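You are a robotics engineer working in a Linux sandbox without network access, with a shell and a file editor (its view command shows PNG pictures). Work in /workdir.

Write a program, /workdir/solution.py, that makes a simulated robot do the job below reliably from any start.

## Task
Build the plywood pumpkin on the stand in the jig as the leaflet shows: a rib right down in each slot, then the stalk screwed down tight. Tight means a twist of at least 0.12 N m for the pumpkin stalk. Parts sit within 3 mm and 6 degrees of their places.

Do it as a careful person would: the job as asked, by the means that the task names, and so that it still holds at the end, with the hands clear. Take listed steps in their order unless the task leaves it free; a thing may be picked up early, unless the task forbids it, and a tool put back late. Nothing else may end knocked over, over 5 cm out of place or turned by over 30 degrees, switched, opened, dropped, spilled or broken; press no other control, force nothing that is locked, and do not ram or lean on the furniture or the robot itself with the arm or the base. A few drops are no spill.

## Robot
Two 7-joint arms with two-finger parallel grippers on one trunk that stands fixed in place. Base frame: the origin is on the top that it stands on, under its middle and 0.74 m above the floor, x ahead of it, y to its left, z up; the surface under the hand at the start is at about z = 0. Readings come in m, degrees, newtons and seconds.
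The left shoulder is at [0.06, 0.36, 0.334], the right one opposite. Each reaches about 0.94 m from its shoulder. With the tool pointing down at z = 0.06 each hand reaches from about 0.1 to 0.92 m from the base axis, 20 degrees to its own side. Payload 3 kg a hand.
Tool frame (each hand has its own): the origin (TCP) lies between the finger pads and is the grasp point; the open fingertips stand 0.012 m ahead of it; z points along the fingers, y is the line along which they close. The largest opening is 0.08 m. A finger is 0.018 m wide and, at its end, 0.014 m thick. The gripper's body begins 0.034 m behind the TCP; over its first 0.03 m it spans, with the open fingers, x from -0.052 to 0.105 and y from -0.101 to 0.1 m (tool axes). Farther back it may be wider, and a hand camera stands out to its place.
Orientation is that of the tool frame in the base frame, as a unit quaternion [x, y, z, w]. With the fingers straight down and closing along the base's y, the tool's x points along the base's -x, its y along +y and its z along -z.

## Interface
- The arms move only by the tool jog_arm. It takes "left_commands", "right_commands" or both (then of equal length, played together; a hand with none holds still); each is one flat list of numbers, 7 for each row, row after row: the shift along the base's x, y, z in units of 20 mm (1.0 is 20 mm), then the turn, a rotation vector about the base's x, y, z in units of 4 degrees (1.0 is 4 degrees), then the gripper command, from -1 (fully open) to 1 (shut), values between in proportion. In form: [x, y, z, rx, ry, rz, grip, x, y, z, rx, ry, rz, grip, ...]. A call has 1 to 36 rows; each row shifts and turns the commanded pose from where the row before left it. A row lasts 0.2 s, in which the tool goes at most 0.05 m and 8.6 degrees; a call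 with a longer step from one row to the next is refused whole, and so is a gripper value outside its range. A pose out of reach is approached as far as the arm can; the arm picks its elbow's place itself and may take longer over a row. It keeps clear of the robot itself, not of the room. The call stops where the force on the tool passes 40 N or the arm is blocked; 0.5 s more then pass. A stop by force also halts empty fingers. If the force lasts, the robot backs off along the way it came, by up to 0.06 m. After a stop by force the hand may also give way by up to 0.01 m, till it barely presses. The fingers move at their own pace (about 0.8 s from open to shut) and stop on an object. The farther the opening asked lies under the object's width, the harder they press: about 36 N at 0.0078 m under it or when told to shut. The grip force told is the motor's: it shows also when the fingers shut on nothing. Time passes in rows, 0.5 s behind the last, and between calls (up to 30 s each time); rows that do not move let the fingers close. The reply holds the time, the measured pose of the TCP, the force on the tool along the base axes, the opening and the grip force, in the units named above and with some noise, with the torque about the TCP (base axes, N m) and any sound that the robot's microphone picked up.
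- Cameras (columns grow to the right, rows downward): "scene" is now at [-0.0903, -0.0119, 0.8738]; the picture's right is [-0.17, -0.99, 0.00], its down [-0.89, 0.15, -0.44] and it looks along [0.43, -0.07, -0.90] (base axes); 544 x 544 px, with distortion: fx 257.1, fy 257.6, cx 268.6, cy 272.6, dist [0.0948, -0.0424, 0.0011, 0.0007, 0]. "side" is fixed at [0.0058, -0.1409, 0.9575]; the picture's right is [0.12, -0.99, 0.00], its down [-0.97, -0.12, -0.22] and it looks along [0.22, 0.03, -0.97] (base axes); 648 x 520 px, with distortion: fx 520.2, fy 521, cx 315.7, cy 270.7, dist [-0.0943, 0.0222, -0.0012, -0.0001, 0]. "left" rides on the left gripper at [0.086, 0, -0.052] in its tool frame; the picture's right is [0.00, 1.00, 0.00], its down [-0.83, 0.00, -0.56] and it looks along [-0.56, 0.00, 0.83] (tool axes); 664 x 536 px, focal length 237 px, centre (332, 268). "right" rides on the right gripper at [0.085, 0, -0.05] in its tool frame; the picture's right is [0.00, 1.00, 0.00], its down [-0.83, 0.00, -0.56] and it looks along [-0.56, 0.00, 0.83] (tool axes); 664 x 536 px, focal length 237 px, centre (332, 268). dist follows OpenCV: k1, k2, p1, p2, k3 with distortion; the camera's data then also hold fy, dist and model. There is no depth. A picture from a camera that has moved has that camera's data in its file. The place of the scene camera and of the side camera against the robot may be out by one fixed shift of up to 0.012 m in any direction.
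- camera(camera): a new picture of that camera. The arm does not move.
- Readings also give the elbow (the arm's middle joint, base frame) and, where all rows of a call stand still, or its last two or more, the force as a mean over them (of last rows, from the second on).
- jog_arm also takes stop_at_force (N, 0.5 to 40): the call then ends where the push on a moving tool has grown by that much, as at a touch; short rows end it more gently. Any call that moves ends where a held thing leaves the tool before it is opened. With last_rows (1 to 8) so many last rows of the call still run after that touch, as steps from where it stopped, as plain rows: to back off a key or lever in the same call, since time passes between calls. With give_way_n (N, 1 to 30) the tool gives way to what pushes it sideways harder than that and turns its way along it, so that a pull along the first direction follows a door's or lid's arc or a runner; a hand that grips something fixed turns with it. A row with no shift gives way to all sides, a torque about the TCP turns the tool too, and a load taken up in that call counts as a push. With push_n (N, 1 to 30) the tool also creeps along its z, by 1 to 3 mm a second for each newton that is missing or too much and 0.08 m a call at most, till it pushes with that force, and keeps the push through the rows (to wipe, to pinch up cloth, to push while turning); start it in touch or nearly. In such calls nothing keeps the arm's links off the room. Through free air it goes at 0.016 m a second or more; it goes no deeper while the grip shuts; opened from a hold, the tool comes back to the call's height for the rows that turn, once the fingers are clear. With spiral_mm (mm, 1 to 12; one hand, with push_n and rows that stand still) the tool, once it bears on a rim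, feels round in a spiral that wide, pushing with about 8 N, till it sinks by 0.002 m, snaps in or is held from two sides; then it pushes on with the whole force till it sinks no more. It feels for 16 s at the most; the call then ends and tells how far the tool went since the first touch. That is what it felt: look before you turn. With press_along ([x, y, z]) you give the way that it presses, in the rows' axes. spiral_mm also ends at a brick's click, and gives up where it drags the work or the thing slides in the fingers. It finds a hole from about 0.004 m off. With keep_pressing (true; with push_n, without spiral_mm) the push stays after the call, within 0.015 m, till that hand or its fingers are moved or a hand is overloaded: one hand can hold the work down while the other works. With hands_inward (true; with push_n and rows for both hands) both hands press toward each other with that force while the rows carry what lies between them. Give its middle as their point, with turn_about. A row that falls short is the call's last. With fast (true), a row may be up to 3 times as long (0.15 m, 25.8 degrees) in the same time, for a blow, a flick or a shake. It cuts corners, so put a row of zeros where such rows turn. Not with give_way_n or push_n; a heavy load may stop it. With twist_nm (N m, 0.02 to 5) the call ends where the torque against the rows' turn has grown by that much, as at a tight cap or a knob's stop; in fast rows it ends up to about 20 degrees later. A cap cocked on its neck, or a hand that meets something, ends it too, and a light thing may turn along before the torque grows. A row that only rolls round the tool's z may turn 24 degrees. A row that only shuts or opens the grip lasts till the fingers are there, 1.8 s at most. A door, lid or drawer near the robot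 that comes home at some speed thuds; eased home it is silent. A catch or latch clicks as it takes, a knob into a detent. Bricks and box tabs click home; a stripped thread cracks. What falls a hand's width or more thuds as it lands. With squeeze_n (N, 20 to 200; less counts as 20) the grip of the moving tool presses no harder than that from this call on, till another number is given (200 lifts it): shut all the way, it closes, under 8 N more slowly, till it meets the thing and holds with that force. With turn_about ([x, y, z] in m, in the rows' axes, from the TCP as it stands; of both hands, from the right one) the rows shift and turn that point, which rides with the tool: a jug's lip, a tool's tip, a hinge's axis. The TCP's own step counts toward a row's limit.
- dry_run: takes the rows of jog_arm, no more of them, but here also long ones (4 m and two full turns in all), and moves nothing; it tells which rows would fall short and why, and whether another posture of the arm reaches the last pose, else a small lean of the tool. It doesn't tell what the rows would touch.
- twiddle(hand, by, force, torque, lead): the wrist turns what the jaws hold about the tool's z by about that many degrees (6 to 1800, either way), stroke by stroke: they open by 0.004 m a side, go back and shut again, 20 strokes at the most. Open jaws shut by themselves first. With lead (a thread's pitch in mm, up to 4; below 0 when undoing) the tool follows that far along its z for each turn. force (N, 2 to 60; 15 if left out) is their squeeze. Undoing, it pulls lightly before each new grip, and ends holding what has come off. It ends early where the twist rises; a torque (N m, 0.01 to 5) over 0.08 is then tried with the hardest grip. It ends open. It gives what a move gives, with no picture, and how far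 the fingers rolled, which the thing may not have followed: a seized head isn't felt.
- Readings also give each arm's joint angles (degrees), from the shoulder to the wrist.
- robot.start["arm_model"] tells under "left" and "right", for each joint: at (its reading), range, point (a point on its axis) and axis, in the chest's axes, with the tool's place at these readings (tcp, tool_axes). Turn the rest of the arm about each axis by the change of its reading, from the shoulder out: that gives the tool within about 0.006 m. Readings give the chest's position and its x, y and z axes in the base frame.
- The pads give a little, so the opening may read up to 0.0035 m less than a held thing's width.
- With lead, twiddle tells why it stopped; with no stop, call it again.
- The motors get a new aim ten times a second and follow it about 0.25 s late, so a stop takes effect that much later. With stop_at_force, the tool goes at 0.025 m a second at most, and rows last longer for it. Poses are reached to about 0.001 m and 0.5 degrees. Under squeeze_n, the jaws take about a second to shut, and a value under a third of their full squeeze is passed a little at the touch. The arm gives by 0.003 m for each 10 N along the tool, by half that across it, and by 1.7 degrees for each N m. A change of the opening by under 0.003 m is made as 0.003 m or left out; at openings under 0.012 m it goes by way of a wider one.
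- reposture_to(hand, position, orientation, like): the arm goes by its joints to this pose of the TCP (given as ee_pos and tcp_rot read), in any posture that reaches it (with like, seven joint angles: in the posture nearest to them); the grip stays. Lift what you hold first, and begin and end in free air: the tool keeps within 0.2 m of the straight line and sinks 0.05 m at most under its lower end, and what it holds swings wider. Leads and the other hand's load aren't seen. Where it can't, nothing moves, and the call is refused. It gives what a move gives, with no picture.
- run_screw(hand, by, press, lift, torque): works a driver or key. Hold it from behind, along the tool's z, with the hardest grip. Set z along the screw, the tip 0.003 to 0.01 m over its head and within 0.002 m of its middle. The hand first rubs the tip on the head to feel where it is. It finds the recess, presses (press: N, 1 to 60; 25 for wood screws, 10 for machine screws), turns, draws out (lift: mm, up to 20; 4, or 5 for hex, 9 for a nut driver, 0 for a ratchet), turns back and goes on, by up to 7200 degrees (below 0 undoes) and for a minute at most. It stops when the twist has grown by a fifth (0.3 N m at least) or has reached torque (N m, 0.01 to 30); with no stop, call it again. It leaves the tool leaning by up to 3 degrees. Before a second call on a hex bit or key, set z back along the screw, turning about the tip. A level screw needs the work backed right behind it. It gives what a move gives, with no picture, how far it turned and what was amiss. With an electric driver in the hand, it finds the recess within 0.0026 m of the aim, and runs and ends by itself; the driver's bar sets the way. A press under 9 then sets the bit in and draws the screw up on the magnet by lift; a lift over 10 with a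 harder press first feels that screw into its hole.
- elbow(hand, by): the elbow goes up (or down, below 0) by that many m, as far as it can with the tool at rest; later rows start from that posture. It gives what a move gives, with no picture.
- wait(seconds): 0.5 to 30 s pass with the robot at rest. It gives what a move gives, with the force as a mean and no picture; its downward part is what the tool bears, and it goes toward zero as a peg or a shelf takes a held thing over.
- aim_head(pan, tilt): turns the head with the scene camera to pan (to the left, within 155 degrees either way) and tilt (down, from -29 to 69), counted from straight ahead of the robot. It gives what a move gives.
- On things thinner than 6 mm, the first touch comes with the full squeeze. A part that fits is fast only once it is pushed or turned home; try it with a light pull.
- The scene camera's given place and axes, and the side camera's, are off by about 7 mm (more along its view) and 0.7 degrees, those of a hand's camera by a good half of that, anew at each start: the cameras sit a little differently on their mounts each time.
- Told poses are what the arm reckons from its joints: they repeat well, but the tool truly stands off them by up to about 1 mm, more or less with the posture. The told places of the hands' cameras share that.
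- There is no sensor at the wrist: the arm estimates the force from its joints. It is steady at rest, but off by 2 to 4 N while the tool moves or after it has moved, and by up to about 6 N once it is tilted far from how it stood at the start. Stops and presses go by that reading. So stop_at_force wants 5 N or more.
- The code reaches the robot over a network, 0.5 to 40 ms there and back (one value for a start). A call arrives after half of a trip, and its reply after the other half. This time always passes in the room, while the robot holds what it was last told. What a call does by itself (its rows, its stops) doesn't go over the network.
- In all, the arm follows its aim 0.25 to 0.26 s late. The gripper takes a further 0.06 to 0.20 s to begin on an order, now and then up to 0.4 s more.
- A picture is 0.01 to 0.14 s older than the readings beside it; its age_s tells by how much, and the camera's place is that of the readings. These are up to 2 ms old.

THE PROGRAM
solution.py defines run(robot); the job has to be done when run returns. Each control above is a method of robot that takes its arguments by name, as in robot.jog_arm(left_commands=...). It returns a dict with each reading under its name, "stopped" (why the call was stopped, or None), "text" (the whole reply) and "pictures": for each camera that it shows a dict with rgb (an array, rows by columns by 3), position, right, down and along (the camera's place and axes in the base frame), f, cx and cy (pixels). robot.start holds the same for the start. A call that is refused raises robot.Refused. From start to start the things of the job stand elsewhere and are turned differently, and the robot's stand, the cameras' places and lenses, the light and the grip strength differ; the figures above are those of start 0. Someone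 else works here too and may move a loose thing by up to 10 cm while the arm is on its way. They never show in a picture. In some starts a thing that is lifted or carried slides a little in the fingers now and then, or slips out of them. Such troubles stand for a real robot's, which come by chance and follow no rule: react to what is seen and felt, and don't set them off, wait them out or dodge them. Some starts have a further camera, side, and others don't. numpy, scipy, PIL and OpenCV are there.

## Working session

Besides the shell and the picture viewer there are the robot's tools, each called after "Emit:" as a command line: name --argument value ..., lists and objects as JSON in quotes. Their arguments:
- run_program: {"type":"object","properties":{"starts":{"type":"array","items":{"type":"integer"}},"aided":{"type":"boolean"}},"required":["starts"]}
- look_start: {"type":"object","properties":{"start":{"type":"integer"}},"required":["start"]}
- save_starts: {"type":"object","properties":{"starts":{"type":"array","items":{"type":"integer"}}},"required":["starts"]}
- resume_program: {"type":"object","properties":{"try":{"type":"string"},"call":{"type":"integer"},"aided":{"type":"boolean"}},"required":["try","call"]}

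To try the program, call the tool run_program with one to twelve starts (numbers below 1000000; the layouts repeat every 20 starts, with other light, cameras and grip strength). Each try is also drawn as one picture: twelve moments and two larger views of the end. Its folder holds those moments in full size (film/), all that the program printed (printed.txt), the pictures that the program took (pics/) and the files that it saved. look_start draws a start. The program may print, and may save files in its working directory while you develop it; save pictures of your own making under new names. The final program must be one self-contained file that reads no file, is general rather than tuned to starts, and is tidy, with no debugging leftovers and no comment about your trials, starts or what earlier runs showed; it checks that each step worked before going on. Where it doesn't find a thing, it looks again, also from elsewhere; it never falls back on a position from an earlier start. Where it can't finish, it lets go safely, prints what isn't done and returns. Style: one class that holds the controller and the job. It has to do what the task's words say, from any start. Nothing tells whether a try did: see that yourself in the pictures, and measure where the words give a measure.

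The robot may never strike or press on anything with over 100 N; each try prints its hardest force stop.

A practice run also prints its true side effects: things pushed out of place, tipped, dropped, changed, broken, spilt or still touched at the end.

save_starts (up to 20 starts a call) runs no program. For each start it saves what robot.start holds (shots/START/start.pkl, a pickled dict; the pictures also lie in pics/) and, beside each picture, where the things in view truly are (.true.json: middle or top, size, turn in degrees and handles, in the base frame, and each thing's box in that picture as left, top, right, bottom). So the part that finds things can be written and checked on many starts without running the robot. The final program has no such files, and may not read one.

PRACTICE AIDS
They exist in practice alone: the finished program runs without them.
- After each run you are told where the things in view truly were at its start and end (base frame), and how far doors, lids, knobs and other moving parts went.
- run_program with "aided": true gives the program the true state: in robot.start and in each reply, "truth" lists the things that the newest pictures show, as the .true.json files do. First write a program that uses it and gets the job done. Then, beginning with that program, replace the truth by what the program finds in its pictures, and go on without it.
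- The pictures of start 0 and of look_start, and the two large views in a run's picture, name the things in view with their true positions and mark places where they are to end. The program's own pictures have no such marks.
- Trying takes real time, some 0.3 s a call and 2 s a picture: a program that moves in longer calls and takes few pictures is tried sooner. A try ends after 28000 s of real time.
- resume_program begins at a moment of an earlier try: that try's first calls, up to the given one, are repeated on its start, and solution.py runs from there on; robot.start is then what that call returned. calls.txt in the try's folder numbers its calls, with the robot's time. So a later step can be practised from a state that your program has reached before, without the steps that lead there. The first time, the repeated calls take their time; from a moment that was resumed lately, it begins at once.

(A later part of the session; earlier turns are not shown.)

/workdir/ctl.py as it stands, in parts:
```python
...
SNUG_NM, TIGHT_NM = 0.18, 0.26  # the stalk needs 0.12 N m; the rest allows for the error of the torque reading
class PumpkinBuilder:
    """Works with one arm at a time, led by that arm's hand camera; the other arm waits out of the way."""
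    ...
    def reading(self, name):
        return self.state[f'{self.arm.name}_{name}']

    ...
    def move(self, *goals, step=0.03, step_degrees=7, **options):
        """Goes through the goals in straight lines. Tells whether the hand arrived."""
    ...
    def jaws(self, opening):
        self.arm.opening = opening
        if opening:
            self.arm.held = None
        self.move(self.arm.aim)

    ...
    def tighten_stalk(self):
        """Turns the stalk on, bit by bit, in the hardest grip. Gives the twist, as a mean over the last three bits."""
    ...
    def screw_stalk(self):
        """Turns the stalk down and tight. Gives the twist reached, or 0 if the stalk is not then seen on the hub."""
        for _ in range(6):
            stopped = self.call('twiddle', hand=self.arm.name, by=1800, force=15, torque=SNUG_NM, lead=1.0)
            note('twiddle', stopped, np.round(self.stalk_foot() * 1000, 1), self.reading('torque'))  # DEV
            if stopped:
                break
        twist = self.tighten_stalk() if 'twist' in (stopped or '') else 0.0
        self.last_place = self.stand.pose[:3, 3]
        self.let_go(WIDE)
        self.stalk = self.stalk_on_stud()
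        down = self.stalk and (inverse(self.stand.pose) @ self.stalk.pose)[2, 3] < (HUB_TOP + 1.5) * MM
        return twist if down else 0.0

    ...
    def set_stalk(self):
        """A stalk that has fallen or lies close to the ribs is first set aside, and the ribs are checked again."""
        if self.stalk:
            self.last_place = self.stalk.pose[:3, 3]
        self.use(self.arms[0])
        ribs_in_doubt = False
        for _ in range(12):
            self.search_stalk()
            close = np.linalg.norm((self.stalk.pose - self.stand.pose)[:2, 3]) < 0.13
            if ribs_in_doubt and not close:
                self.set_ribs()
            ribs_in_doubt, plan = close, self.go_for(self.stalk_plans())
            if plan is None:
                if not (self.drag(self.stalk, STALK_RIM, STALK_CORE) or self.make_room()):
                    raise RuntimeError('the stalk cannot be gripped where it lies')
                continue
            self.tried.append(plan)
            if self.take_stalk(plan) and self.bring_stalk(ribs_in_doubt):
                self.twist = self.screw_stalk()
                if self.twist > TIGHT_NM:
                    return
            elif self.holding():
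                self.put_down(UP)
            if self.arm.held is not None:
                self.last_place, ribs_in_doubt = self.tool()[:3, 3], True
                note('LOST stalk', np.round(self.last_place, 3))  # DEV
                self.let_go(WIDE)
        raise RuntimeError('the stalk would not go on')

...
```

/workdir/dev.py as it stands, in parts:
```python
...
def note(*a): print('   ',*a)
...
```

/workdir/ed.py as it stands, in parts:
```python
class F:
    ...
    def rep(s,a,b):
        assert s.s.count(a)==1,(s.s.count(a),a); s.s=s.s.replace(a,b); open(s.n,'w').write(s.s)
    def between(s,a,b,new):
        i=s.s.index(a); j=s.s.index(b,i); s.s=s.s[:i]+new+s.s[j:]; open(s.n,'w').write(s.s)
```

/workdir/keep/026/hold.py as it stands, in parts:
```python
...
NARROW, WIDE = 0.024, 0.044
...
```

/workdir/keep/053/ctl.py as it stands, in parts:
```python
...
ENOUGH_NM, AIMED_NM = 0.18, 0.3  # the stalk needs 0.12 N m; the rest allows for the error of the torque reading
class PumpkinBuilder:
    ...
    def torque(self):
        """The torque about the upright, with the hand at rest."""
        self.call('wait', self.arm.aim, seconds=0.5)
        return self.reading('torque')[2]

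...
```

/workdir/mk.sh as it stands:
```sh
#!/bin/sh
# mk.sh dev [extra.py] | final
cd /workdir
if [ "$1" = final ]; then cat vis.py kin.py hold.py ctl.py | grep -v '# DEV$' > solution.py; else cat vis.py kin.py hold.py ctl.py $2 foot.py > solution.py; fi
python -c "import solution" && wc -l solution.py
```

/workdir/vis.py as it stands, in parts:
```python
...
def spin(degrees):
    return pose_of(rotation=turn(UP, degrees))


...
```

```bash
cd /workdir && cat keep/053/ctl.py | sed -n 1,420p
```

```text
# ---------------------------------------------------------------- the job

LOOKOUTS = [((0.30, -0.05, 0.36), -45), ((0.28, -0.15, 0.33), 10), ((0.36, 0.10, 0.36), -85),
            ((0.40, -0.20, 0.36), -170), ((0.38, 0.22, 0.36), 0), ((0.50, 0.00, 0.40), -90)]
CLEAR_HEIGHT = 0.185
APPROACH = 0.055
HOVER = 0.045
OUTBOARD = pose_of([0.02, 0, 0])  # a rib's foot passes the hub only this far out from its slot
LEAD_IN = 0.0116
# Rounds of tries at a slot, in mm: the tenon outward, the tongue outward, and both sideways.
PECKS = ([(0, 0, 0), (0, 0, 0), (-0.3, -0.3, 0.4), (-0.3, -0.3, -0.4)],
         [(0, 0, 0), (0.6, 0.8, 0), (0, 0.3, 0.9), (0, 0.3, -0.9), (-0.8, 0, 0)],
         [(1.5, 1.6, 0), (0, 1.6, 0), (3, 2, 0), (-1.6, 1.2, 0), (-3, 1, 0)])
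TOUCHING = -0.0015
BRUSH = 0.02  # how far a hand may push the light leaflet back to get at a dropped part
ENOUGH_NM, AIMED_NM = 0.18, 0.3  # the stalk needs 0.12 N m; the rest allows for the error of the torque reading


class PumpkinBuilder:
    """Works with one arm at a time, led by that arm's hand camera; the other arm waits out of the way."""

    def __init__(self, robot):
        self.robot, self.state = robot, robot.start
        self.arms = [make_arm(robot.start, name) for name in ('left', 'right')]
        for arm in self.arms:
            arm.aim = self.tool(arm)
        self.columns = [arm.shoulder for arm in self.arms] + [np.array(robot.start['chest position'])]
        self.heights, self.room_ahead = np.full(ROOM.shape[:2], UNSEEN, np.float32), 0.63
        self.stand, self.stalk, self.leaflet, self.leaflet_limit, self.fixtures = None, None, None, None, []
        self.racked, self.loose, self.seated = [], [], {}
        self.last_place, self.tried, self.spots_used = None, [], []
        self.twist = 0.0

    # ---- moving

    def call(self, name, aim=None, **arguments):
        """Works a control. The hand scatters round its aim, so the aim is kept for as long as readings bear it out."""
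        self.state = getattr(self.robot, name)(**arguments)
        self.arm.aim = self.tool()
        if aim is not None and not self.state['stopped']:
            miss = offset(aim, self.tool())
            if np.linalg.norm(miss[:3]) < 1.6 * MM and np.linalg.norm(miss[3:]) < 0.7 * DEG:
                self.arm.aim = nudged(aim, 0.2 * miss)
        return self.state['stopped']

    def reading(self, name):
        return self.state[f'{self.arm.name}_{name}']

    def tool(self, arm=None):
        name = (arm or self.arm).name
        return pose_of(self.state[name + '_ee_pos'], Rotation.from_quat(self.state[name + '_tcp_rot']).as_matrix())

    def holding(self):
        return self.arm.held is not None and self.reading('gripper_width') > 0.004

    def other_arm(self):
        return self.arms[self.arm is self.arms[0]]

    def path(self, goals, step, step_degrees):
        poses = [self.arm.aim]
        for goal in goals:
            poses += way(poses[-1], goal, step, step_degrees)
        return poses

    def commands(self, poses):
        """The rows that lead from each of the poses to the next."""
        rows = [[*((b - a)[:3, 3] / 0.02), *(Rotation.from_matrix(b[:3, :3] @ a[:3, :3].T).as_rotvec() / DEG / 4),
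                 1 - self.arm.opening / 0.04] for a, b in zip(poses, poses[1:])]
        return {self.arm.name + '_commands': np.ravel(rows).round(5).tolist()}

    def is_at(self, goal):
        miss = offset(goal, self.tool())
        return np.linalg.norm(miss[:3]) < 0.004 and np.linalg.norm(miss[3:]) < 2.5 * DEG

    def move(self, *goals, step=0.03, step_degrees=7, **options):
        """Goes through the goals in straight lines. Tells whether the hand arrived."""
        poses = self.path(goals, step, step_degrees)
        for first in range(0, len(poses) - 1, 36):
            part = poses[first:first + 37]
            if self.call('jog_arm', part[-1], **self.commands(part), **options):
                break
        return self.is_at(goals[-1])

    def feel(self, *goals, force, step=0.005):
        """Goes slowly, and stops at a touch."""
        return self.move(*goals, step=step, step_degrees=3, stop_at_force=force)

    def jaws(self, opening):
        self.arm.opening = opening
        if opening:
            self.arm.held = None
        self.move(self.arm.aim)

    def dry_run(self, goals, step=0.1, step_degrees=40):
        try:
            return self.robot.dry_run(**self.commands(self.path(goals, step, step_degrees)))['text']
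        except self.robot.Refused:
            return ''

    def in_reach(self, goals):
        return 'every row is in reach' in self.dry_run(goals)

    def can_get_to(self, pose):
        verdict = self.dry_run([pose], 4, 360)
        return 'every row is in reach' in verdict or 'another posture' in verdict

    def load_points(self, arm=None):
        """Points on what the hand holds, in the tool's axes."""
        arm = arm or self.arm
        return apply(arm.held, arm.rim) if arm.held is not None else np.zeros((0, 3))

    def bulk(self, arm=None):
        """Points on the hand and on its load, in the tool's axes."""
        return np.vstack([hand_points(0.08), self.load_points(arm)])

    def lifted(self, pose, height=CLEAR_HEIGHT):
        """The pose, raised if need be till the hand and its load are wholly above that height."""
        lowest = apply(pose, self.bulk())[:, 2].min()
        return raised(pose, max(0.0, height - lowest))

    def rise(self, height=CLEAR_HEIGHT):
        """Goes straight up, but also forward if the elbow would else swing out to the side or the trunk is near."""
        goal = self.lifted(self.tool(), height)
        if self.is_at(goal):
            return True
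        goals = np.array([shifted(goal, [ahead, 0, 0]) for ahead in np.arange(0, 0.2, 0.03)])
        gaps = np.minimum(elbow_gap(self.arm, solve_arm(self.arm, goals, self.reading('joint angles')[2:3])[0][:, 0]),
                          self.room_ahead - apply_each(goals, self.bulk())[..., 0].max(1))
        top, clear = goals[gaps.clip(None, 0).argmax()], self.lifted(self.tool(), 0.135)
        twisted = abs(self.reading('joint angles')[4]) > 80  # straight moves would then swing the elbow out
        if twisted and self.move(clear) and self.in_reach([top]):
            note('TWISTED')  # DEV
            if self.reposture(np.array(self.reading('joint angles')), top):
                return True
        if self.move(max(way(self.tool(), goal, 0.06, 90)[0], clear, key=lambda pose: pose[2, 3]), top):
            return True
        return 'out of reach' in self.state['text'] and goal[0, 3] < 0.25 and self.move(goals[4])

    def swing_is_free(self, *stops):
        """Whether the arm, turning its joints evenly from each posture to the next, keeps clear of everything."""
        postures = np.vstack([np.linspace(start, end, 20) for start, end in zip(stops, stops[1:])])
        space, other = self.space(), self.other_arm()
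        hands = apply_each(arm_frames(self.arm, postures)[2], self.bulk()[::2])
        beside = cKDTree(apply(self.tool(other), self.bulk(other))).query(hands, distance_upper_bound=0.03)[0]
        gaps = np.array([elbow_gap(self.arm, postures),
                         self.arm.elbow_room - (self.arm.side * hands[..., 1]).max(1),
                         self.room_ahead - hands[..., 0].max(1),
                         (hands[..., 2] - np.minimum(height_at(space.heights, hands), TALLEST)).min(1) - 0.015,
                         clearance(hands, space.things) - 0.015,
                         beside.min(1) - 0.02])
        return (gaps.min(1) > gaps[:, [0, -1]].min(1).clip(None, 0) - 0.002).all()

    def route(self, start, end):
        """The postures on a free way to the end: straight, or with the upper arm drawn back. None if there is none."""
        detours = [[(start + end) / 2 - [0, back, 0, 0, 0, 0, 0], end] for back in (10, 20, 30)]
        return next((stops for stops in [[end], *detours] if self.swing_is_free(start, *stops)), None)

    def reposture(self, posture, pose=None):
        """Goes by the joints to the posture, or to a pose in the posture nearest to it. Tells whether it did."""
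        pose = arm_frames(self.arm, posture[None])[2][0] if pose is None else pose
        try:
            self.arm.blocked = bool(self.call('reposture_to', pose, hand=self.arm.name, like=posture.tolist(),
                                              position=pose[:3, 3].tolist(),
                                              orientation=Rotation.from_matrix(pose[:3, :3]).as_quat().tolist()))
        except self.robot.Refused:
            return False
        return self.is_at(pose) and not self.arm.blocked

    def turn_joints(self, posture, pose=None):
        """Goes by the joints at one go; in stages if the upper arm has too far to unwind for that."""
        stages = np.linspace(self.reading('joint angles'), posture, 5)
        if self.reposture(posture, pose):
            return True
        wound = abs(stages[0, 2] - posture[2]) > 60 and not self.arm.blocked
        wound and note('STAGES')  # DEV
        return wound and all(self.reposture(stage) for stage in stages[1:-1]) and self.reposture(posture, pose)

    def swing(self, posture, pose=None):
        """Goes by the joints to the pose, in that posture; by way of the rest if there is no straighter way."""
        for stops in ([posture], [REST, posture]):
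            stops = [np.array(self.reading('joint angles')), *stops]
            routes = [self.route(start, end) for start, end in zip(stops, stops[1:])]
            (len(stops) > 2 or routes[0] is None or len(routes[0]) > 1) and note('via', [r and len(r) for r in routes], stops[0].round(), posture.round())  # DEV
            if all(routes):
                if all(map(self.turn_joints, sum(routes, [])[:-1])) and self.turn_joints(posture, pose):
                    return True
                if self.arm.blocked:
                    break
        return False

    def overhead(self, goal, height):
        """A pose over everything with a free, straight way down to the goal. None if the arm gets to none."""
        for ahead in (0, 0.06, 0.12):
            above = shifted(self.lifted(goal, height), [ahead, 0, 0])
            descent = apply_each(np.array(way(above, goal, 0.01, 90)), self.bulk())
            if (not ahead or self.gap(np.vstack(descent), self.space()) > 0) and self.can_get_to(above):
                return above
        return None

    def travel(self, *goals):
        """Goes over everything to the first goal, in a posture from which the arm can go on through the others."""
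        loaded, self.arm.blocked, swung = self.holding(), False, False
        for height in (CLEAR_HEIGHT, TALLEST + 0.02) if self.can_get_to(goals[-1]) else ():
            above = None if swung else self.overhead(goals[0], height)
            if above is None:
                break
            postures, strain = solve_arm(self.arm, np.array([above, *goals]))
            strain = strain.max(0)
            for index in np.argsort(strain)[:min(3, np.isfinite(strain).sum())]:
                if self.arm.blocked or not self.rise(height) or self.holding() != loaded:
                    return False
                if self.swing(postures[0, index], above):
                    if self.in_reach(goals):
                        return self.is_at(goals[0]) or self.move(goals[0])
                    swung = True
        return False

    def rest(self):
        """Takes the hand high up to the arm's own side."""
        pose = arm_frames(self.arm, REST[None])[2][0]
        if not (self.is_at(pose) or any(self.rise(height) and self.swing(REST) for height in (CLEAR_HEIGHT, 0.35))):
            note('RESTJOG')  # DEV
            self.move(pose_of(pose[:3, 3] * [1.1, 0.85, 0.7], self.tool()[:3, :3]))
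            self.swing(REST)

    def use(self, arm):
        """Sends the working arm to its rest if the other one is wanted."""
        if arm is not self.arm:
            self.rest()
            self.arm = arm

    # ---- planning

    def things(self, but=None):
        parts = [self.stand, self.stalk, self.leaflet, *self.racked, *self.loose, *self.seated.values(), *self.fixtures]
        return [thing for thing in parts if thing is not None and thing is not but]

    def space(self, but=None):
        """What is in the way: the things of known shape, and a map of heights for all else."""
        return Record(things=self.things(but), heights=fenced(self.heights, self.things(), self.columns))

    @staticmethod
    def gap(points, space):
        """The least room round the points; below TOUCHING they would meet something."""
        above = (points[:, 2] - height_at(space.heights, points)).min()
        return above if above < TOUCHING else clearance(points, space.things, 0.005)

    def costs(self, arm, poses, points, space, approach=0.0):
        """How hard each pose is for an arm whose hand takes up the points, and the way to it; inf if impossible."""
        poses = np.array(poses)
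        hands = apply_each(poses, points[::2])
        from_robot = np.min([np.linalg.norm(hands[..., :2] - column[:2], axis=2).min(1) for column in self.columns], 0)
        costs = (0.105 - from_robot).clip(0) / 0.002 + (lean_of(poses) - 35).clip(0) / 5
        costs[(from_robot < 0.06) | ((hands[..., 2] - height_at(space.heights, hands)).min(1) < TOUCHING)] = np.inf
        possible = np.flatnonzero(np.isfinite(costs))
        if not len(possible):
            return costs
        postures, strain = solve_arm(arm, poses[possible])
        if elbow_gap(arm, REST) < 0.1:
            overhead = solve_arm(arm, np.array([self.lifted(pose) for pose in poses[possible]]))[0]
            strain[elbow_gap(arm, overhead) < 0] = np.inf
        costs[possible] += strain.min(1)
        soft = [thing for thing in space.things if thing is self.leaflet]
        firm = Record(things=[self.leaflet_limit if thing is self.leaflet else thing for thing in space.things],
                      heights=space.heights)
        for index, links in zip(possible, link_points(arm, postures[np.arange(len(possible)), strain.argmin(1)])):
            taken = np.vstack([links, apply(poses[index], points)])
            gap = self.gap(taken, firm) if costs[index] < np.inf else -1
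            if gap > TOUCHING and approach:
                entry = backed(poses[index], approach)
                steps = np.array([backed(poses[index], approach / 2), entry, raised(entry, 0.04), raised(entry, 0.09)])
                taken = np.vstack([taken, *apply_each(steps, points)])
                gap = self.gap(taken, firm)
            brushing = (0.003 - clearance(taken, soft)).clip(0) / 0.0008 if gap > TOUCHING else np.inf
            costs[index] += max(0, 0.003 - gap) / 0.002 + brushing
        return costs

    def hold_costs(self, arm, pose, holds, space):
        """How hard it is for the arm to take, or let go of, a part at that pose by each of the holds."""
        costs, tools = np.full(len(holds), np.inf), pose @ np.array([hold.pose for hold in holds])
        for opening in OPENINGS:
            chosen = np.flatnonzero((lean_of(tools) < 62) & [hold.opening == opening for hold in holds])
            if len(chosen):
                costs[chosen] = self.costs(arm, tools[chosen], hand_points(opening), space, APPROACH)
        return costs

    def slot_pose(self, slot):
        return self.stand.pose @ spin(slot)

    def empty_slots(self):
        """In an order that leaves low, free ways to the later ones."""
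        first = min(SLOT_HEADINGS, key=lambda slot: abs(wrap(heading(self.slot_pose(slot)[:, 0]) - 30)))
        order = (first + np.array([0, 60, 120, -60, -120, -180])) % 360
        return [int(slot) for slot in order if slot not in self.seated]

    def slot_costs(self, arm, holds, but=None):
        """For each empty slot that no stray part lies across, how hard it is to put a rib in by each of the holds."""
        strays = [part for part in [*self.loose, self.stalk] if part and part is not but]
        space, costs = self.space(but), {}
        for slot in self.empty_slots():
            goal = self.slot_pose(slot)
            if min(clearance(apply(raised(goal, up), RIB_RIM), strays) for up in (0, 0.02)) > 0.002:
                route = [raised(goal, CLEAR_HEIGHT) @ OUTBOARD, raised(goal, HOVER) @ OUTBOARD, goal]
                strain = solve_arm(arm, np.array([pose @ hold.pose for pose in route for hold in holds]))[1]
                awkward = np.isinf(strain.reshape(len(route), len(holds), -1).max(0).min(1))
                costs[slot] = self.hold_costs(arm, goal, holds, space) + 40 * awkward
        return costs

    # ---- looking

    def look(self):
        """A view of the hand's camera. The hand's pose in it comes from the picture's own, finer data."""
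        arm = self.arm
        picture = self.robot.camera(camera=arm.name)['pictures'][arm.name]
        if arm.white is None:
            arm.white, arm.eye = white_of(picture), inverse(self.tool()) @ place_of(picture)
        arm.sightings.append((self.tool(), place_of(picture)))
        told = shifted(place_of(picture), -arm.skew)
        view = make_view(picture, arm, told, told @ inverse(arm.eye), self.reading('gripper_width'))
        carve(self.heights, view)
        return view

    def learn_eye(self, views):
        """Splits the camera's told place into its place on the hand and a fixed shift of the told place."""
        arm = self.arm
        slopes = np.vstack([np.c_[tool[:3, :3], np.eye(3)[:, :2]] for tool, _ in arm.sightings])
        gaps = np.concatenate([(told - tool)[:3, 3] for tool, told in arm.sightings])
        solution = np.linalg.lstsq(slopes, gaps, rcond=None)[0]
        axes = Rotation.from_matrix([tool[:3, :3].T @ told[:3, :3] for tool, told in arm.sightings]).mean()
        skew = np.r_[solution[3:], 0]
        for view in views:
            view.told = shifted(view.told, arm.skew - skew)
        arm.eye, arm.skew = pose_of(solution[:3], axes.as_matrix()), skew

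    def look_from(self, poses):
        """A view from each of the poses that the hand gets to."""
        return [self.look() for pose in poses if self.travel(pose)]

    def look_round(self, point, height, back, count, arms=None):
        """Views of a point from several sides, by the working arm unless the other gets round it much better."""
        yaws, space = np.arange(0, 360, 15), self.space()
        poses = [hand_pose([*point[:2], height] - turn(UP, yaw) @ [back, 0, 0], yaw) for yaw in yaws]
        rings = [(arm, self.costs(arm, poses, hand_points(0.08), space) < 5) for arm in arms or self.arms]
        arm, usable = max(rings, key=lambda ring: ring[1].sum() * (2 if ring[0] is self.arm else 1))
        self.use(arm)
        chosen = list(np.flatnonzero(usable))
        while len(chosen) > count:
            gaps = (np.roll(yaws[chosen], -1) - np.roll(yaws[chosen], 1)) % 360
            del chosen[gaps.argmin()]
        return self.look_from(poses[index] for index in chosen)

    def see_stand(self, views, also):
        stand = make_thing(STAND, self.stand.pose, [1.5, 1.5, 0.4], [0.08, 0.08, 0.8])
        fit(views, [stand], [*self.things(but=self.stand), *also])
        note('stand', pm(offset(self.stand.pose, stand.pose)), round(stand.match, 2), round(stand.seen))  # DEV
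        return stand

    def follow_stand(self, views, also=()):
        """Brings the stand, which has some play in its jig, and the ribs in it up to date."""
        stand = self.see_stand(views, also)
        if stand.match > 0.5:
            for rib in self.seated.values():
                rib.pose = stand.pose @ inverse(self.stand.pose) @ rib.pose
            self.stand = stand
        return stand.match > 0.5

    def follow_leaflet(self, views):
        """Brings the leaflet, which slides at a touch, up to date."""
        if self.leaflet:
            leaflet = make_thing(LEAFLET, self.leaflet.pose, [8, 8, 0.3], [0.1, 0.1, 3])
            fit(views, [leaflet], self.things(but=self.leaflet), reaches=(12, 8, 6, 4, 3, 2))
            note('leaflet', pm(offset(self.leaflet.pose, leaflet.pose)), round(leaflet.match, 2))  # DEV
            if leaflet.match > 0.55:
                self.leaflet = leaflet

    # ---- getting ready

    def survey(self):
        """Finds the stand, learns from several views of it how each hand's camera sits, and finds the parts."""
        for self.arm in self.arms:
            self.rise(0.35)
        self.use(self.arms[0])
        for position, yaw in LOOKOUTS:
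            views = self.look_from([hand_pose(position, yaw)])
            first = find_stand(views[0], position, 0.4) if views else None
            if first and self.calibrate(views, first):
                break
        else:
            raise RuntimeError('the stand was not found')
        self.take_stock(views)
        self.use(self.arms[1])
        if not any(self.calibrate([], self.stand) for _ in range(2)):
            raise RuntimeError('the second hand did not see the stand')
        note('survey', pm(self.arm.mount), pp(self.stand.pose), round(self.stand.match, 2))  # DEV

    def take_stock(self, views):
        middle = self.last_place = self.stand.pose[:3, 3]
        self.racked = find_standing_ribs(views, middle, 0.36, [self.stand])
        fit(views, self.things(), reaches=(2, 2), calibrate=True)
        self.fixtures = [Record(shape=RACK, pose=rib.pose) for rib in self.racked]
        self.fixtures.append(Record(shape=JIG, pose=self.stand.pose))
        self.room_ahead = max(self.room_ahead, table_depth(self.heights) - 0.01)
        for arm in self.arms:
            arm.elbow_room = max(arm.elbow_room, table_width(self.heights, arm.side) - 0.05)
        self.leaflet = find_leaflet(views, middle, self.things())
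        self.leaflet_limit = self.leaflet and Record(shape=LEAFLET, pose=self.leaflet.pose @ pose_of([BRUSH, 0, 0]))
        self.stalk = find_stalk(views, middle, 0.45, self.things())
        note('survey', len(views), pm(self.arm.mount), pp(self.stand.pose), [round(t.match, 2) for t in [self.stand, *self.racked]], self.stalk and pp(self.stalk.pose), self.leaflet and (pp(self.leaflet.pose), round(self.leaflet.match, 2)), [round(a.elbow_room, 2) for a in self.arms])  # DEV

    def calibrate(self, views, first):
        """Looks at the stand from all sides, far and near, and fits the stand and the camera's mount together."""
        middle = first.pose[:3, 3] * [1, 1, 0]
        level = pose_of(middle, turn(UP, heading(first.pose[:, 0])))
        self.stand = make_thing(STAND, level, [20, 20, 0.05], [0.05, 0.05, 5])
        views += self.look_round(middle, 0.36, 0.15, 2 + 3 * len(views), [self.arm])
        views += self.look_round(middle, 0.2, 0.025, 4, [self.arm])
        found = [(view, find_stand(view, middle, 0.12)) for view in views]
```

```bash
cd /workdir && cat keep/053/ctl.py | sed -n 1020,1210p
```

```text
        standing = abs(before[2, 2]) > 0.99
        seen = fit_stalk([self.look()], before, self.things(), [3, 3, 0.5] if standing else 2, 0.3 if standing else 2)
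        note('stalk near', seen and (pp(seen.pose), round(seen.match, 2)))  # DEV
        return seen and self.grip(shifted(plan.pose, (seen.pose - before)[:3, 3]), plan.hold, STALK_RIM)

    def see_held_stalk(self):
        """Looks at the stalk in the fingers and notes how it sits there. Gives the view, or None if it is gone."""
        if not self.holding():
            return None
        view = self.look()
        expected = view.tool @ self.arm.held
        stalk = fit_stalk([view], expected, [], 1.5, 1.5, reaches=(4, 3, 2))
        if match_of(stalk) < 0.65:
            guess = climb(stalk_score([view]), [expected], inverse(self.arm.held)[:3, 3], 4, [6, 6, 0])[0]
            stalk = max(stalk, fit_stalk([view], guess, [], 4, 6), key=match_of)
            note('STALK SLID')  # DEV
        if stalk:
            self.arm.held = inverse(view.tool) @ stalk.pose
            note('held stalk', pp(self.arm.held), round(stalk.match, 2))  # DEV
        return view

    def stalk_in_line(self):
        """Whether the stalk lies along the fingers, so that a roll of the wrist turns it about its own axis."""
        return self.holding() and lean_of(self.arm.held) < 6 and np.linalg.norm(self.arm.held[:2, 3]) < 0.004

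    def stalk_hand(self, height, yaw):
        """The hand's pose that holds the stalk upright over the stud, with its foot at that height."""
        plumb = hand_pose(0, yaw)[:3, :3]
        rotation = Rotation.align_vectors([UP], [plumb @ self.arm.held[:3, 2]])[0].as_matrix() @ plumb
        return pose_of(apply(self.stand.pose, height * UP) - rotation @ self.arm.held[:3, 3], rotation)

    def stalk_foot(self):
        """The held stalk's foot in the stand's axes."""
        return (inverse(self.stand.pose) @ self.tool() @ self.arm.held)[:3, 3]

    def centre_stalk(self, yaw):
        """Lowers the stalk to just over the stud, correcting by eye. Tells whether it is centred there."""
        for height in (0.137, 0.131, 0.131, 0.131, None):
            view = self.see_held_stalk()
            if not self.stalk_in_line():
                return False
            self.follow_stand([view], [Record(shape=STALK, pose=view.tool @ self.arm.held)])
            foot = self.stalk_foot()
            note('foot', np.round(foot * 1000, 1))  # DEV
            if height is None or (foot[2] < 0.133 and np.linalg.norm(foot[:2]) < 0.4 * MM):
                return np.linalg.norm(foot[:2]) < 1 * MM
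            self.move(self.stalk_hand(height, yaw), step=0.008, step_degrees=3)
        return False

    def start_stalk(self):
        """Sets the held stalk on the stud and starts its thread. Tells whether it took."""
        yaw = heading(self.stand.pose[:3, 3] - self.arm.shoulder) - 45 * self.arm.side + 50
        for _ in range(4):
            turning = [self.stalk_hand(0.125, yaw - angle) for angle in (0, 60, 120)]
            if not (self.travel(self.stalk_hand(0.15, yaw), *turning) and self.centre_stalk(yaw)):
                if self.stalk_in_line():
                    continue
                return False
            self.feel(self.stalk_hand(0.119, yaw), force=5, step=0.0015)
            note('ON', np.round(self.stalk_foot() * 1000, 1))  # DEV
            for _ in range(2):
                foot = self.tool()[:3, :3] @ self.arm.held[:3, 3]
                self.call('jog_arm', push_n=5, turn_about=foot.tolist(),
                          **self.commands([spin(-angle) for angle in range(0, 61, 12)]))
                note('turned', np.round(self.stalk_foot() * 1000, 1))  # DEV
            if not self.see_held_stalk():
                return False
            note('turned, seen', np.round(self.stalk_foot() * 1000, 1))  # DEV
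            if self.stalk_foot()[2] < 0.125 or not self.feel(raised(self.tool(), 0.008), force=6, step=0.002):
                return True
        return False

    def stalk_on_stud(self):
        """The stalk as it is seen on the stud from above. None if it is not there."""
        view = self.look()
        return max((fit_stalk([view], raised(self.stand.pose, (HUB_TOP + up) * MM), self.things(), [1, 1, 3], 0.5)
                    for up in (0, 6)), key=match_of)

    def torque(self):
        """The torque about the upright, with the hand at rest."""
        self.call('wait', self.arm.aim, seconds=0.5)
        return self.reading('torque')[2]

    def tighten_stalk(self):
        """Turns the stalk on, bit by bit, in the hardest grip. Gives the twist that goes as the fingers open."""
        self.jaws(0)
        slack = loaded = self.torque()
        for _ in range(20):
            self.move(self.arm.aim @ spin(0.5))
            loaded = self.torque()
            note('twist', round(loaded - slack, 2))  # DEV
            if loaded - slack > AIMED_NM:
                break
        self.jaws(WIDE)
        return loaded - self.torque()

    def screw_stalk(self):
        """Turns the stalk down and tight. Gives the twist reached, or 0 if the stalk is not then seen on the hub."""
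        for _ in range(6):
            stopped = self.call('twiddle', hand=self.arm.name, by=1800, force=15, torque=ENOUGH_NM, lead=1.0)
            note('twiddle', stopped, np.round(self.stalk_foot() * 1000, 1), self.reading('torque'))  # DEV
            if stopped:
                break
        twist = self.tighten_stalk() if 'twist' in (stopped or '') else 0.0
        self.last_place = self.stand.pose[:3, 3]
        self.let_go(WIDE)
        self.stalk = self.stalk_on_stud()
        down = self.stalk and (inverse(self.stand.pose) @ self.stalk.pose)[2, 3] < (HUB_TOP + 1.5) * MM
        return twist if down else 0.0

    def bring_stalk(self, ribs_in_doubt):
        """Takes the gripped stalk to the stud, unless it is on it. Tells whether it is ready to be screwed down."""
        foot = self.stalk_foot()
        if self.stalk_in_line() and np.linalg.norm(foot[:2]) < 2.5 * MM and foot[2] < 0.125:
            return True
        self.lift_out()
        return bool(self.see_held_stalk()) and self.stalk_in_line() and not ribs_in_doubt and self.start_stalk()

    def set_stalk(self):
        """A stalk that has fallen or lies close to the ribs is first set aside, and the ribs are checked again."""
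        if self.stalk:
            self.last_place = self.stalk.pose[:3, 3]
        self.use(self.arms[0])
        ribs_in_doubt = False
        for _ in range(12):
            self.search_stalk()
            close = np.linalg.norm((self.stalk.pose - self.stand.pose)[:2, 3]) < 0.13
            if ribs_in_doubt and not close:
                self.set_ribs()
            ribs_in_doubt, plan = close, self.go_for(self.stalk_plans())
            if plan is None:
                if not (self.drag(self.stalk, STALK_RIM, STALK_CORE) or self.make_room()):
                    raise RuntimeError('the stalk cannot be gripped where it lies')
                continue
            self.tried.append(plan)
            if self.take_stalk(plan) and self.bring_stalk(ribs_in_doubt):
                self.twist = self.screw_stalk()
                if self.twist > ENOUGH_NM:
                    return
            elif self.holding():
                self.put_down(UP)
            if self.arm.held is not None:
                self.last_place, ribs_in_doubt = self.tool()[:3, 3], True
                note('LOST stalk', np.round(self.last_place, 3))  # DEV
                self.let_go(WIDE)
        raise RuntimeError('the stalk would not go on')

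    # ---- all of it

    def leave(self):
        """Sets down whatever a hand still holds, and takes the hands away."""
        for self.arm in (self.arm, self.other_arm()):
            if self.holding():
                self.lower_and_let_go()
            self.rest()

    def run(self):
        try:
            self.survey()
            self.set_ribs()
            self.set_stalk()
            self.ribs_are_down()
        except Exception as trouble:  # whatever it was, the hands still have to let go and get clear
            print('Stopped:', trouble)
            print(traceback.format_exc()[-700:])  # DEV
        self.leave()
        missing, tight = len(SLOT_HEADINGS) - len(self.seated), self.twist > ENOUGH_NM
        print('Done:' if tight and not missing else 'Not done:',
              f'slots without a rib: {missing};' if missing else 'all ribs are down in their slots;',
              f'the stalk is tight ({self.twist:.2f} N m).' if tight else 'the stalk is not screwed down tight.')


def run(robot):
    PumpkinBuilder(robot).run()
```

```bash
cd /workdir && ls runs | tail -8; cat runs/057*/printed.txt | head -60; cat tr.sh; cat tw.sh
```

```text
054_start231
054_start232
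054_start233
054_start234
054_start239
055_start239
056_start239
057_start239
-0.3081 X X X X X X X X X X X X X X X X X X X X X X X X X X pecks 0
#!/bin/sh
# tr.sh RUNGLOB [regex]: notes and remarkable lines of a trace
f=$(ls -d /workdir/runs/$1 | tail -1)/trace.txt
awk '/^[0-9]/{n=$1} /^ /{print n, $0} /^[0-9].*(stopped|thud|dry no|reach|left the tool|force)/ && !/\[\] *(\||$)/{print}' $f | sed 's/  */ /g' | grep -E "${2:-.}" | cut -c1-${W:-170}
#!/bin/sh
for r in runs/$1*; do echo "== $r"; grep -E '^    (roll|idle|tight)' $r/trace.txt | awk '$1=="roll"{gsub(/[][]/,"",$4); printf "%s/%s ", $2, ($4==p?"":$4+0); p=$4} $1=="idle"{printf "\n  idle %s grip %s: ",$2,$3} $1=="tight"{printf "\n  ACCEPT; on: "}'; echo; done
```

```bash
cd /workdir && grep -E '^    X' runs/057_start239/trace.txt | cut -c1-140; cat foot.py | head -70; sed -n 395,410p runs/054_start239/calls.txt | cut -c1-200
```

```text
    X 0 shut -0.23 loaded -0.09 open -0.24  DIFF 0.15 0.0229 [127.0, -89.0]
    X 1 shut -0.20 loaded -0.09 open -0.21  DIFF 0.12 0.0229 [127.0, -90.0]
    X 2 shut -0.18 loaded -0.09 open -0.21  DIFF 0.12 0.0229 [126.0, -90.0]
    X 3 shut -0.17 loaded -0.06 open -0.21  DIFF 0.15 0.0229 [126.0, -91.0]
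    X 4 shut -0.17 loaded -0.03 open -0.23  DIFF 0.20 0.0229 [125.0, -91.0]
    X 5 shut -0.19 loaded -0.11 open -0.26  DIFF 0.15 0.0229 [124.0, -91.0]
    X 6 shut -0.23 loaded -0.12 open -0.28  DIFF 0.16 0.0229 [123.0, -91.0]
    X 7 shut -0.25 loaded -0.21 open -0.36  DIFF 0.15 0.0229 [122.0, -91.0]
    X 8 shut -0.33 loaded -0.14 open -0.23  DIFF 0.09 0.0229 [122.0, -91.0]
    X 9 shut -0.19 loaded -0.09 open -0.24  DIFF 0.15 0.0229 [121.0, -91.0]
    X 10 shut -0.21 loaded -0.05 open -0.25  DIFF 0.20 0.0232 [120.0, -91.0]
    X 11 shut -0.22 loaded 0.00 open -0.15  DIFF 0.15 0.0232 [120.0, -91.0]
    X 12 shut -0.12 loaded 0.07 open -0.12  DIFF 0.19 0.0232 [119.0, -91.0]
    X 13 shut -0.09 loaded 0.10 open -0.10  DIFF 0.20 0.0232 [118.0, -91.0]
    X 14 shut -0.06 loaded 0.23 open -0.07  DIFF 0.30 0.0232 [118.0, -91.0]
    X 15 shut -0.04 loaded 0.24 open -0.09  DIFF 0.33 0.0232 [118.0, -91.0]
    X 16 shut -0.05 loaded 0.28 open -0.15  DIFF 0.43 0.0232 [118.0, -91.0]
    X 17 shut -0.05 loaded 0.17 open -0.18  DIFF 0.35 0.0236 [118.0, -91.0]
    X 18 shut 0.07 loaded 0.29 open -0.15  DIFF 0.44 0.0236 [118.0, -91.0]
    X 19 shut -0.13 loaded 0.11 open -0.09  DIFF 0.20 0.0236 [118.0, -91.0]
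    X 20 shut -0.12 loaded 0.13 open -0.08  DIFF 0.21 0.0236 [118.0, -91.0]
    X 21 shut -0.11 loaded 0.07 open -0.10  DIFF 0.17 0.0232 [118.0, -91.0]
    X 22 shut -0.11 loaded 0.11 open -0.01  DIFF 0.12 0.0232 [118.0, -91.0]
    X 23 shut -0.06 loaded 0.15 open -0.02  DIFF 0.17 0.0229 [118.0, -91.0]
    X 24 shut 0.03 loaded 0.35 open -0.02  DIFF 0.37 0.0229 [118.0, -91.0]
    X 25 shut 0.03 loaded 0.26 open -0.08  DIFF 0.34 0.0232 [118.0, -91.0]


import pickle, traceback, warnings
warnings.simplefilter('ignore')
np.set_printoptions(suppress=True, linewidth=200, legacy='1.25')
TRACE = []
def pp(T): return f"{np.round(T[:3,3]*1000,1)} {np.round(Rotation.from_matrix(T[:3,:3]).as_euler('xyz',degrees=True),1)}"
def pm(m): return f"{np.round(m[:3]*1000,1)} {np.round(m[3:]/DEG,1)}"
def note(*a): TRACE.append('    ' + ' '.join(str(x) for x in a).replace('np.float64', ''))
class Spy:
    def __init__(s, r):
        s.r = r; s.start = r.start; s.Refused = r.Refused; s.log = []; s.n = 0; s.elbow = 0
    def __getattr__(s, name):
        def f(**k):
            try: r = getattr(s.r, name)(**k); s.n += 1
            except s.Refused as e: TRACE.append(f"  refused {name} {str(e)[:150]}"); raise
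            c = dict(r)
            c['pictures'] = {n: {**p, 'rgb': cv2.imencode('.png', p['rgb'])[1]} for n, p in (r.get('pictures') or {}).items()}
            s.log.append((name, k, c))
            if name == 'dry_run':
                if 'every row' not in r['text']: TRACE.append(f"{s.n} dry no {r['text'][-130:]}") if 'another' not in r['text'] or len(next(iter(k.values()))) > 7 else 0
                return r
            if name == 'camera':
                TRACE.append(f"{s.n} cam"); return r
            h = k.get('hand') or ('left' if 'left_commands' in k else 'right' if 'right_commands' in k else 'left'); p = np.array(r[h + '_ee_pos']); R = Rotation.from_quat(r[h + '_tcp_rot']).as_matrix()
            t = [t for t in r.get('truth', []) if 'rib' in t['name'] or 'stalk' in t['name']]
            t = min(t, key=lambda t: np.linalg.norm(np.array(t['centre']) - p), default=None)
            tt = f"| {t['name'][8:]} {np.round((np.array(t['centre'])-p)@R*1000).astype(int)} z{t['foot_top_z']} y{t['yaw']} t{t['tilt']}" if t and r[h + '_gripper_width'] < 0.026 and np.linalg.norm(np.array(t['centre']) - p) < 0.09 else ''
            ex = [l.replace('(left hand)','').replace('(right hand)','').replace('stopped in ','')[:60] for l in r['text'].split('\n') if not l.startswith(('hardest', 'stops so', 't:', 'left_', 'right_', 'chest', 'head', 'left joints', 'right joints', 'truth'))]
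            s.elbow = min(s.elbow, r['right_elbow'][1])
            TRACE.append(f"{s.n} {name[:3]}{h[0]} t{r['t']} {np.round(p*1000,1)} w{r[h + '_gripper_width']} F{r[h + '_contact_force']} {[x for x in k if 'comm' not in x]} {ex} {tt}")
            return r
        return f
real_run = run
def run(robot):
    spy = Spy(robot)
    try:
        real_run(spy)
    except Exception:
        print(traceback.format_exc()[-900:])
    finally:
        open('trace.txt', 'w').write('\n'.join(TRACE) + '\n')
        pickle.dump((robot.start, spy.log), open('spy.pkl', 'wb'))
        print(spy.elbow, ' '.join([l.split()[0] for l in TRACE if l.startswith('    ') and l.split()[0].isupper() and l.split()[0] not in ('ON',)][:30]), 'pecks', sum(l.startswith('    gap') for l in TRACE))
395 472.7 s camera
396 474.4 s jog_arm
397 475.9 s jog_arm
398 477.4 s jog_arm
399 477.5 s camera
400 540.5 s twiddle
401 601.4 s twiddle
402 624.7 s twiddle
403 625.9 s jog_arm
404 626.9 s wait
405 627.6 s jog_arm
406 628.7 s wait
407 629.4 s jog_arm
408 630.4 s wait
409 631.2 s jog_arm
410 632.2 s wait
```

```bash
cd /workdir && cp keep/053/ctl.py ctl.py && grep -n "WIDE" hold.py ctl.py | head -5 && cat > e22.py <<'EOF'
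from ed import F
f = F('ctl.py')
f.rep("ENOUGH_NM, AIMED_NM = 0.18, 0.3  # the stalk needs 0.12 N m; the rest allows for the error of the torque reading",
      "SNUG_NM, TIGHT_NM = 0.18, 0.27  # the stalk needs 0.12 N m; the rest allows for friction and the reading's error")
f.between("    def tighten_stalk(self):", "    def screw_stalk(self):", '''    def tighten_stalk(self):
        """Turns the stalk on, bit by bit, in the hardest grip, till it is tight. Gives the twist reached."""
        for _ in range(30):
            self.jaws(0)
            self.move(self.arm.aim @ spin(1.5), step_degrees=0.5)
            loaded = self.torque()
            self.jaws(WIDE)
            twist = loaded - self.torque()  # the reading's zero shifts as the wrist turns, but not as the fingers open
            note('twist', round(twist, 2), [t['yaw'] for t in self.state.get('truth', []) if 'stalk' in t['name']])  # DEV
            if twist > TIGHT_NM:
                break
        return twist

''')
f.rep("torque=ENOUGH_NM", "torque=SNUG_NM")
f.rep("if self.twist > ENOUGH_NM:", "if self.twist > TIGHT_NM:")
f.rep("self.twist > ENOUGH_NM", "self.twist > TIGHT_NM")
EOF
cat ed.py; python e22.py; diff keep/053/ctl.py ctl.py
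cat > x.py <<'EOF'

def run(robot):
    b = PumpkinBuilder(robot); b.arm = b.arms[1]
    b.arm.opening = b.reading('gripper_width')
    for k in range(4):
        note('X', b.tighten_stalk())
EOF
./mk.sh dev x.py
```

```text
hold.py:55:OPENINGS = NARROW, MEDIUM, WIDE, WIDEST = 0.024, 0.036, 0.044, 0.062
hold.py:94:STALK_HOLDS = ([stalk_hold(yaw, 0, 28, 0, WIDE) for yaw in range(0, 360, 15)]
hold.py:95:               + [stalk_hold(yaw, lean, height, 0, WIDE) for yaw, lean, height
hold.py:99:                             [(25, 0, MEDIUM), (25, 5, MEDIUM), (34, 5, MEDIUM), (1.4, 8, WIDEST)])]
hold.py:100:               + [stalk_hold(yaw, lean, 1.4, 0, WIDEST) for yaw, lean
class F:
    def __init__(s,n): s.n=n; s.s=open(n).read()
    def rep(s,a,b):
        assert s.s.count(a)==1,(s.s.count(a),a); s.s=s.s.replace(a,b); open(s.n,'w').write(s.s)
    def between(s,a,b,new):
        i=s.s.index(a); j=s.s.index(b,i); s.s=s.s[:i]+new+s.s[j:]; open(s.n,'w').write(s.s)
18c18
< ENOUGH_NM, AIMED_NM = 0.18, 0.3  # the stalk needs 0.12 N m; the rest allows for the error of the torque reading
---
> SNUG_NM, TIGHT_NM = 0.18, 0.27  # the stalk needs 0.12 N m; the rest allows for friction and the reading's error
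1104,1108c1104,1107
<         """Turns the stalk on, bit by bit, in the hardest grip. Gives the twist that goes as the fingers open."""
<         self.jaws(0)
<         slack = loaded = self.torque()
<         for _ in range(20):
<             self.move(self.arm.aim @ spin(0.5))
---
>         """Turns the stalk on, bit by bit, in the hardest grip, till it is tight. Gives the twist reached."""
>         for _ in range(30):
>             self.jaws(0)
>             self.move(self.arm.aim @ spin(1.5), step_degrees=0.5)
1110,1111c1109,1112
<             note('twist', round(loaded - slack, 2))  # DEV
<             if loaded - slack > AIMED_NM:
---
>             self.jaws(WIDE)
>             twist = loaded - self.torque()  # the reading's zero shifts as the wrist turns, but not as the fingers open
>             note('twist', round(twist, 2), [t['yaw'] for t in self.state.get('truth', []) if 'stalk' in t['name']])  # DEV
>             if twist > TIGHT_NM:
1113,1114c1114
<         self.jaws(WIDE)
<         return loaded - self.torque()
---
>         return twist
1119c1119
<             stopped = self.call('twiddle', hand=self.arm.name, by=1800, force=15, torque=ENOUGH_NM, lead=1.0)
---
>             stopped = self.call('twiddle', hand=self.arm.name, by=1800, force=15, torque=SNUG_NM, lead=1.0)
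1157c1157
<                 if self.twist > ENOUGH_NM:
---
>                 if self.twist > TIGHT_NM:
1186c1186
<         missing, tight = len(SLOT_HEADINGS) - len(self.seated), self.twist > ENOUGH_NM
---
>         missing, tight = len(SLOT_HEADINGS) - len(self.seated), self.twist > TIGHT_NM
2270 solution.py
```

Emit:
resume_program --try "054_start239" --call 402 --aided true

```text
start 239: the program ran to its end; ended at 693 s after 60 calls; force stops 0; side effects: none; picture: runs/058_start239/film.png
truly, at the start (base frame, m): pumpkin rib middle [0.3, 0.001, 0.067], turned 90.0 degrees; pumpkin rib middle [0.365, 0.001, 0.067], turned 90.0 degrees; pumpkin rib middle [0.43, 0.001, 0.067], turned 90.0 degrees; pumpkin rib middle [0.3, -0.371, 0.067], turned -90.0 degrees; pumpkin rib middle [0.365, -0.371, 0.067], turned -90.0 degrees; pumpkin rib middle [0.43, -0.371, 0.067], turned -90.0 degrees; pumpkin stalk middle [0.136, -0.257, 0.021], turned 167.0 degrees; pumpkin leaflet middle [0.585, -0.246, 0.133], turned -82.0 degrees; slotted oak stand middle [0.365, -0.185, 0.064], turned -90.0 degrees; bow-tie wedge middle [0.395, 0.15, 0.007], turned -20.0 degrees; bow-tie wedge middle [0.325, 0.15, 0.007], turned -120.0 degrees; grooved frame rail middle [0.36, 0.22, 0.011], turned 0.0 degrees
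truly, at the end (base frame, m): pumpkin rib middle [0.322, -0.159, 0.067], turned 149.0 degrees; pumpkin rib middle [0.366, -0.135, 0.067], turned 89.0 degrees; pumpkin rib middle [0.409, -0.161, 0.067], turned 29.0 degrees; pumpkin rib middle [0.321, -0.209, 0.067], turned -151.0 degrees; pumpkin rib middle [0.364, -0.235, 0.067], turned -91.0 degrees; pumpkin rib middle [0.408, -0.211, 0.067], turned -31.0 degrees; pumpkin stalk middle [0.365, -0.185, 0.139], turned 118.0 degrees; slotted oak stand middle [0.365, -0.185, 0.064], turned -91.0 degrees; pumpkin leaflet middle [0.585, -0.246, 0.133], turned -82.0 degrees; bow-tie wedge middle [0.395, 0.15, 0.007], turned -20.0 degrees; bow-tie wedge middle [0.325, 0.15, 0.007], turned -120.0 degrees; grooved frame rail middle [0.36, 0.22, 0.011], turned 0.0 degrees
-0.3081 X X X X pecks 0
```

```bash
cd /workdir && grep -E '^    (X|twist)' runs/058_start239/trace.txt | cut -c1-140
```

```text
    twist 0.15 [127.0]
    twist 0.15 [126.0]
    twist 0.16 [125.0]
    twist 0.16 [123.0]
    twist 0.19 [122.0]
    twist 0.18 [121.0]
    twist 0.18 [120.0]
    twist 0.17 [118.0]
    twist 0.28 [118.0]
    X 0.27999999999999997
    twist 0.36 [118.0]
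    X 0.36000000000000004
    twist 0.37 [118.0]
    X 0.37
    twist 0.32 [118.0]
    X 0.32
```

```bash
cd /workdir && ./mk.sh final && awk 'length>120' solution.py | wc -l; python unused.py; grep -nE "note\(|DEV|truth|pickle|open\(" solution.py; grep -c '^class ' solution.py; mkdir -p keep/059 && cp vis.py kin.py hold.py ctl.py solution.py keep/059/ && diff keep/053/solution.py solution.py | head -50
```

```text
2170 solution.py
0
const _
const _
method __init__
fn run
1
1045c1045
< ENOUGH_NM, AIMED_NM = 0.18, 0.3  # the stalk needs 0.12 N m; the rest allows for the error of the torque reading
---
> SNUG_NM, TIGHT_NM = 0.18, 0.27  # the stalk needs 0.12 N m; the rest allows for friction and the reading's error
2085,2089c2085,2088
<         """Turns the stalk on, bit by bit, in the hardest grip. Gives the twist that goes as the fingers open."""
<         self.jaws(0)
<         slack = loaded = self.torque()
<         for _ in range(20):
<             self.move(self.arm.aim @ spin(0.5))
---
>         """Turns the stalk on, bit by bit, in the hardest grip, till it is tight. Gives the twist reached."""
>         for _ in range(30):
>             self.jaws(0)
>             self.move(self.arm.aim @ spin(1.5), step_degrees=0.5)
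2091c2090,2092
<             if loaded - slack > AIMED_NM:
---
>             self.jaws(WIDE)
>             twist = loaded - self.torque()  # the reading's zero shifts as the wrist turns, but not as the fingers open
>             if twist > TIGHT_NM:
2093,2094c2094
<         self.jaws(WIDE)
<         return loaded - self.torque()
---
>         return twist
2099c2099
<             stopped = self.call('twiddle', hand=self.arm.name, by=1800, force=15, torque=ENOUGH_NM, lead=1.0)
---
>             stopped = self.call('twiddle', hand=self.arm.name, by=1800, force=15, torque=SNUG_NM, lead=1.0)
2136c2136
<                 if self.twist > ENOUGH_NM:
---
>                 if self.twist > TIGHT_NM:
2163c2163
<         missing, tight = len(SLOT_HEADINGS) - len(self.seated), self.twist > ENOUGH_NM
---
>         missing, tight = len(SLOT_HEADINGS) - len(self.seated), self.twist > TIGHT_NM
```

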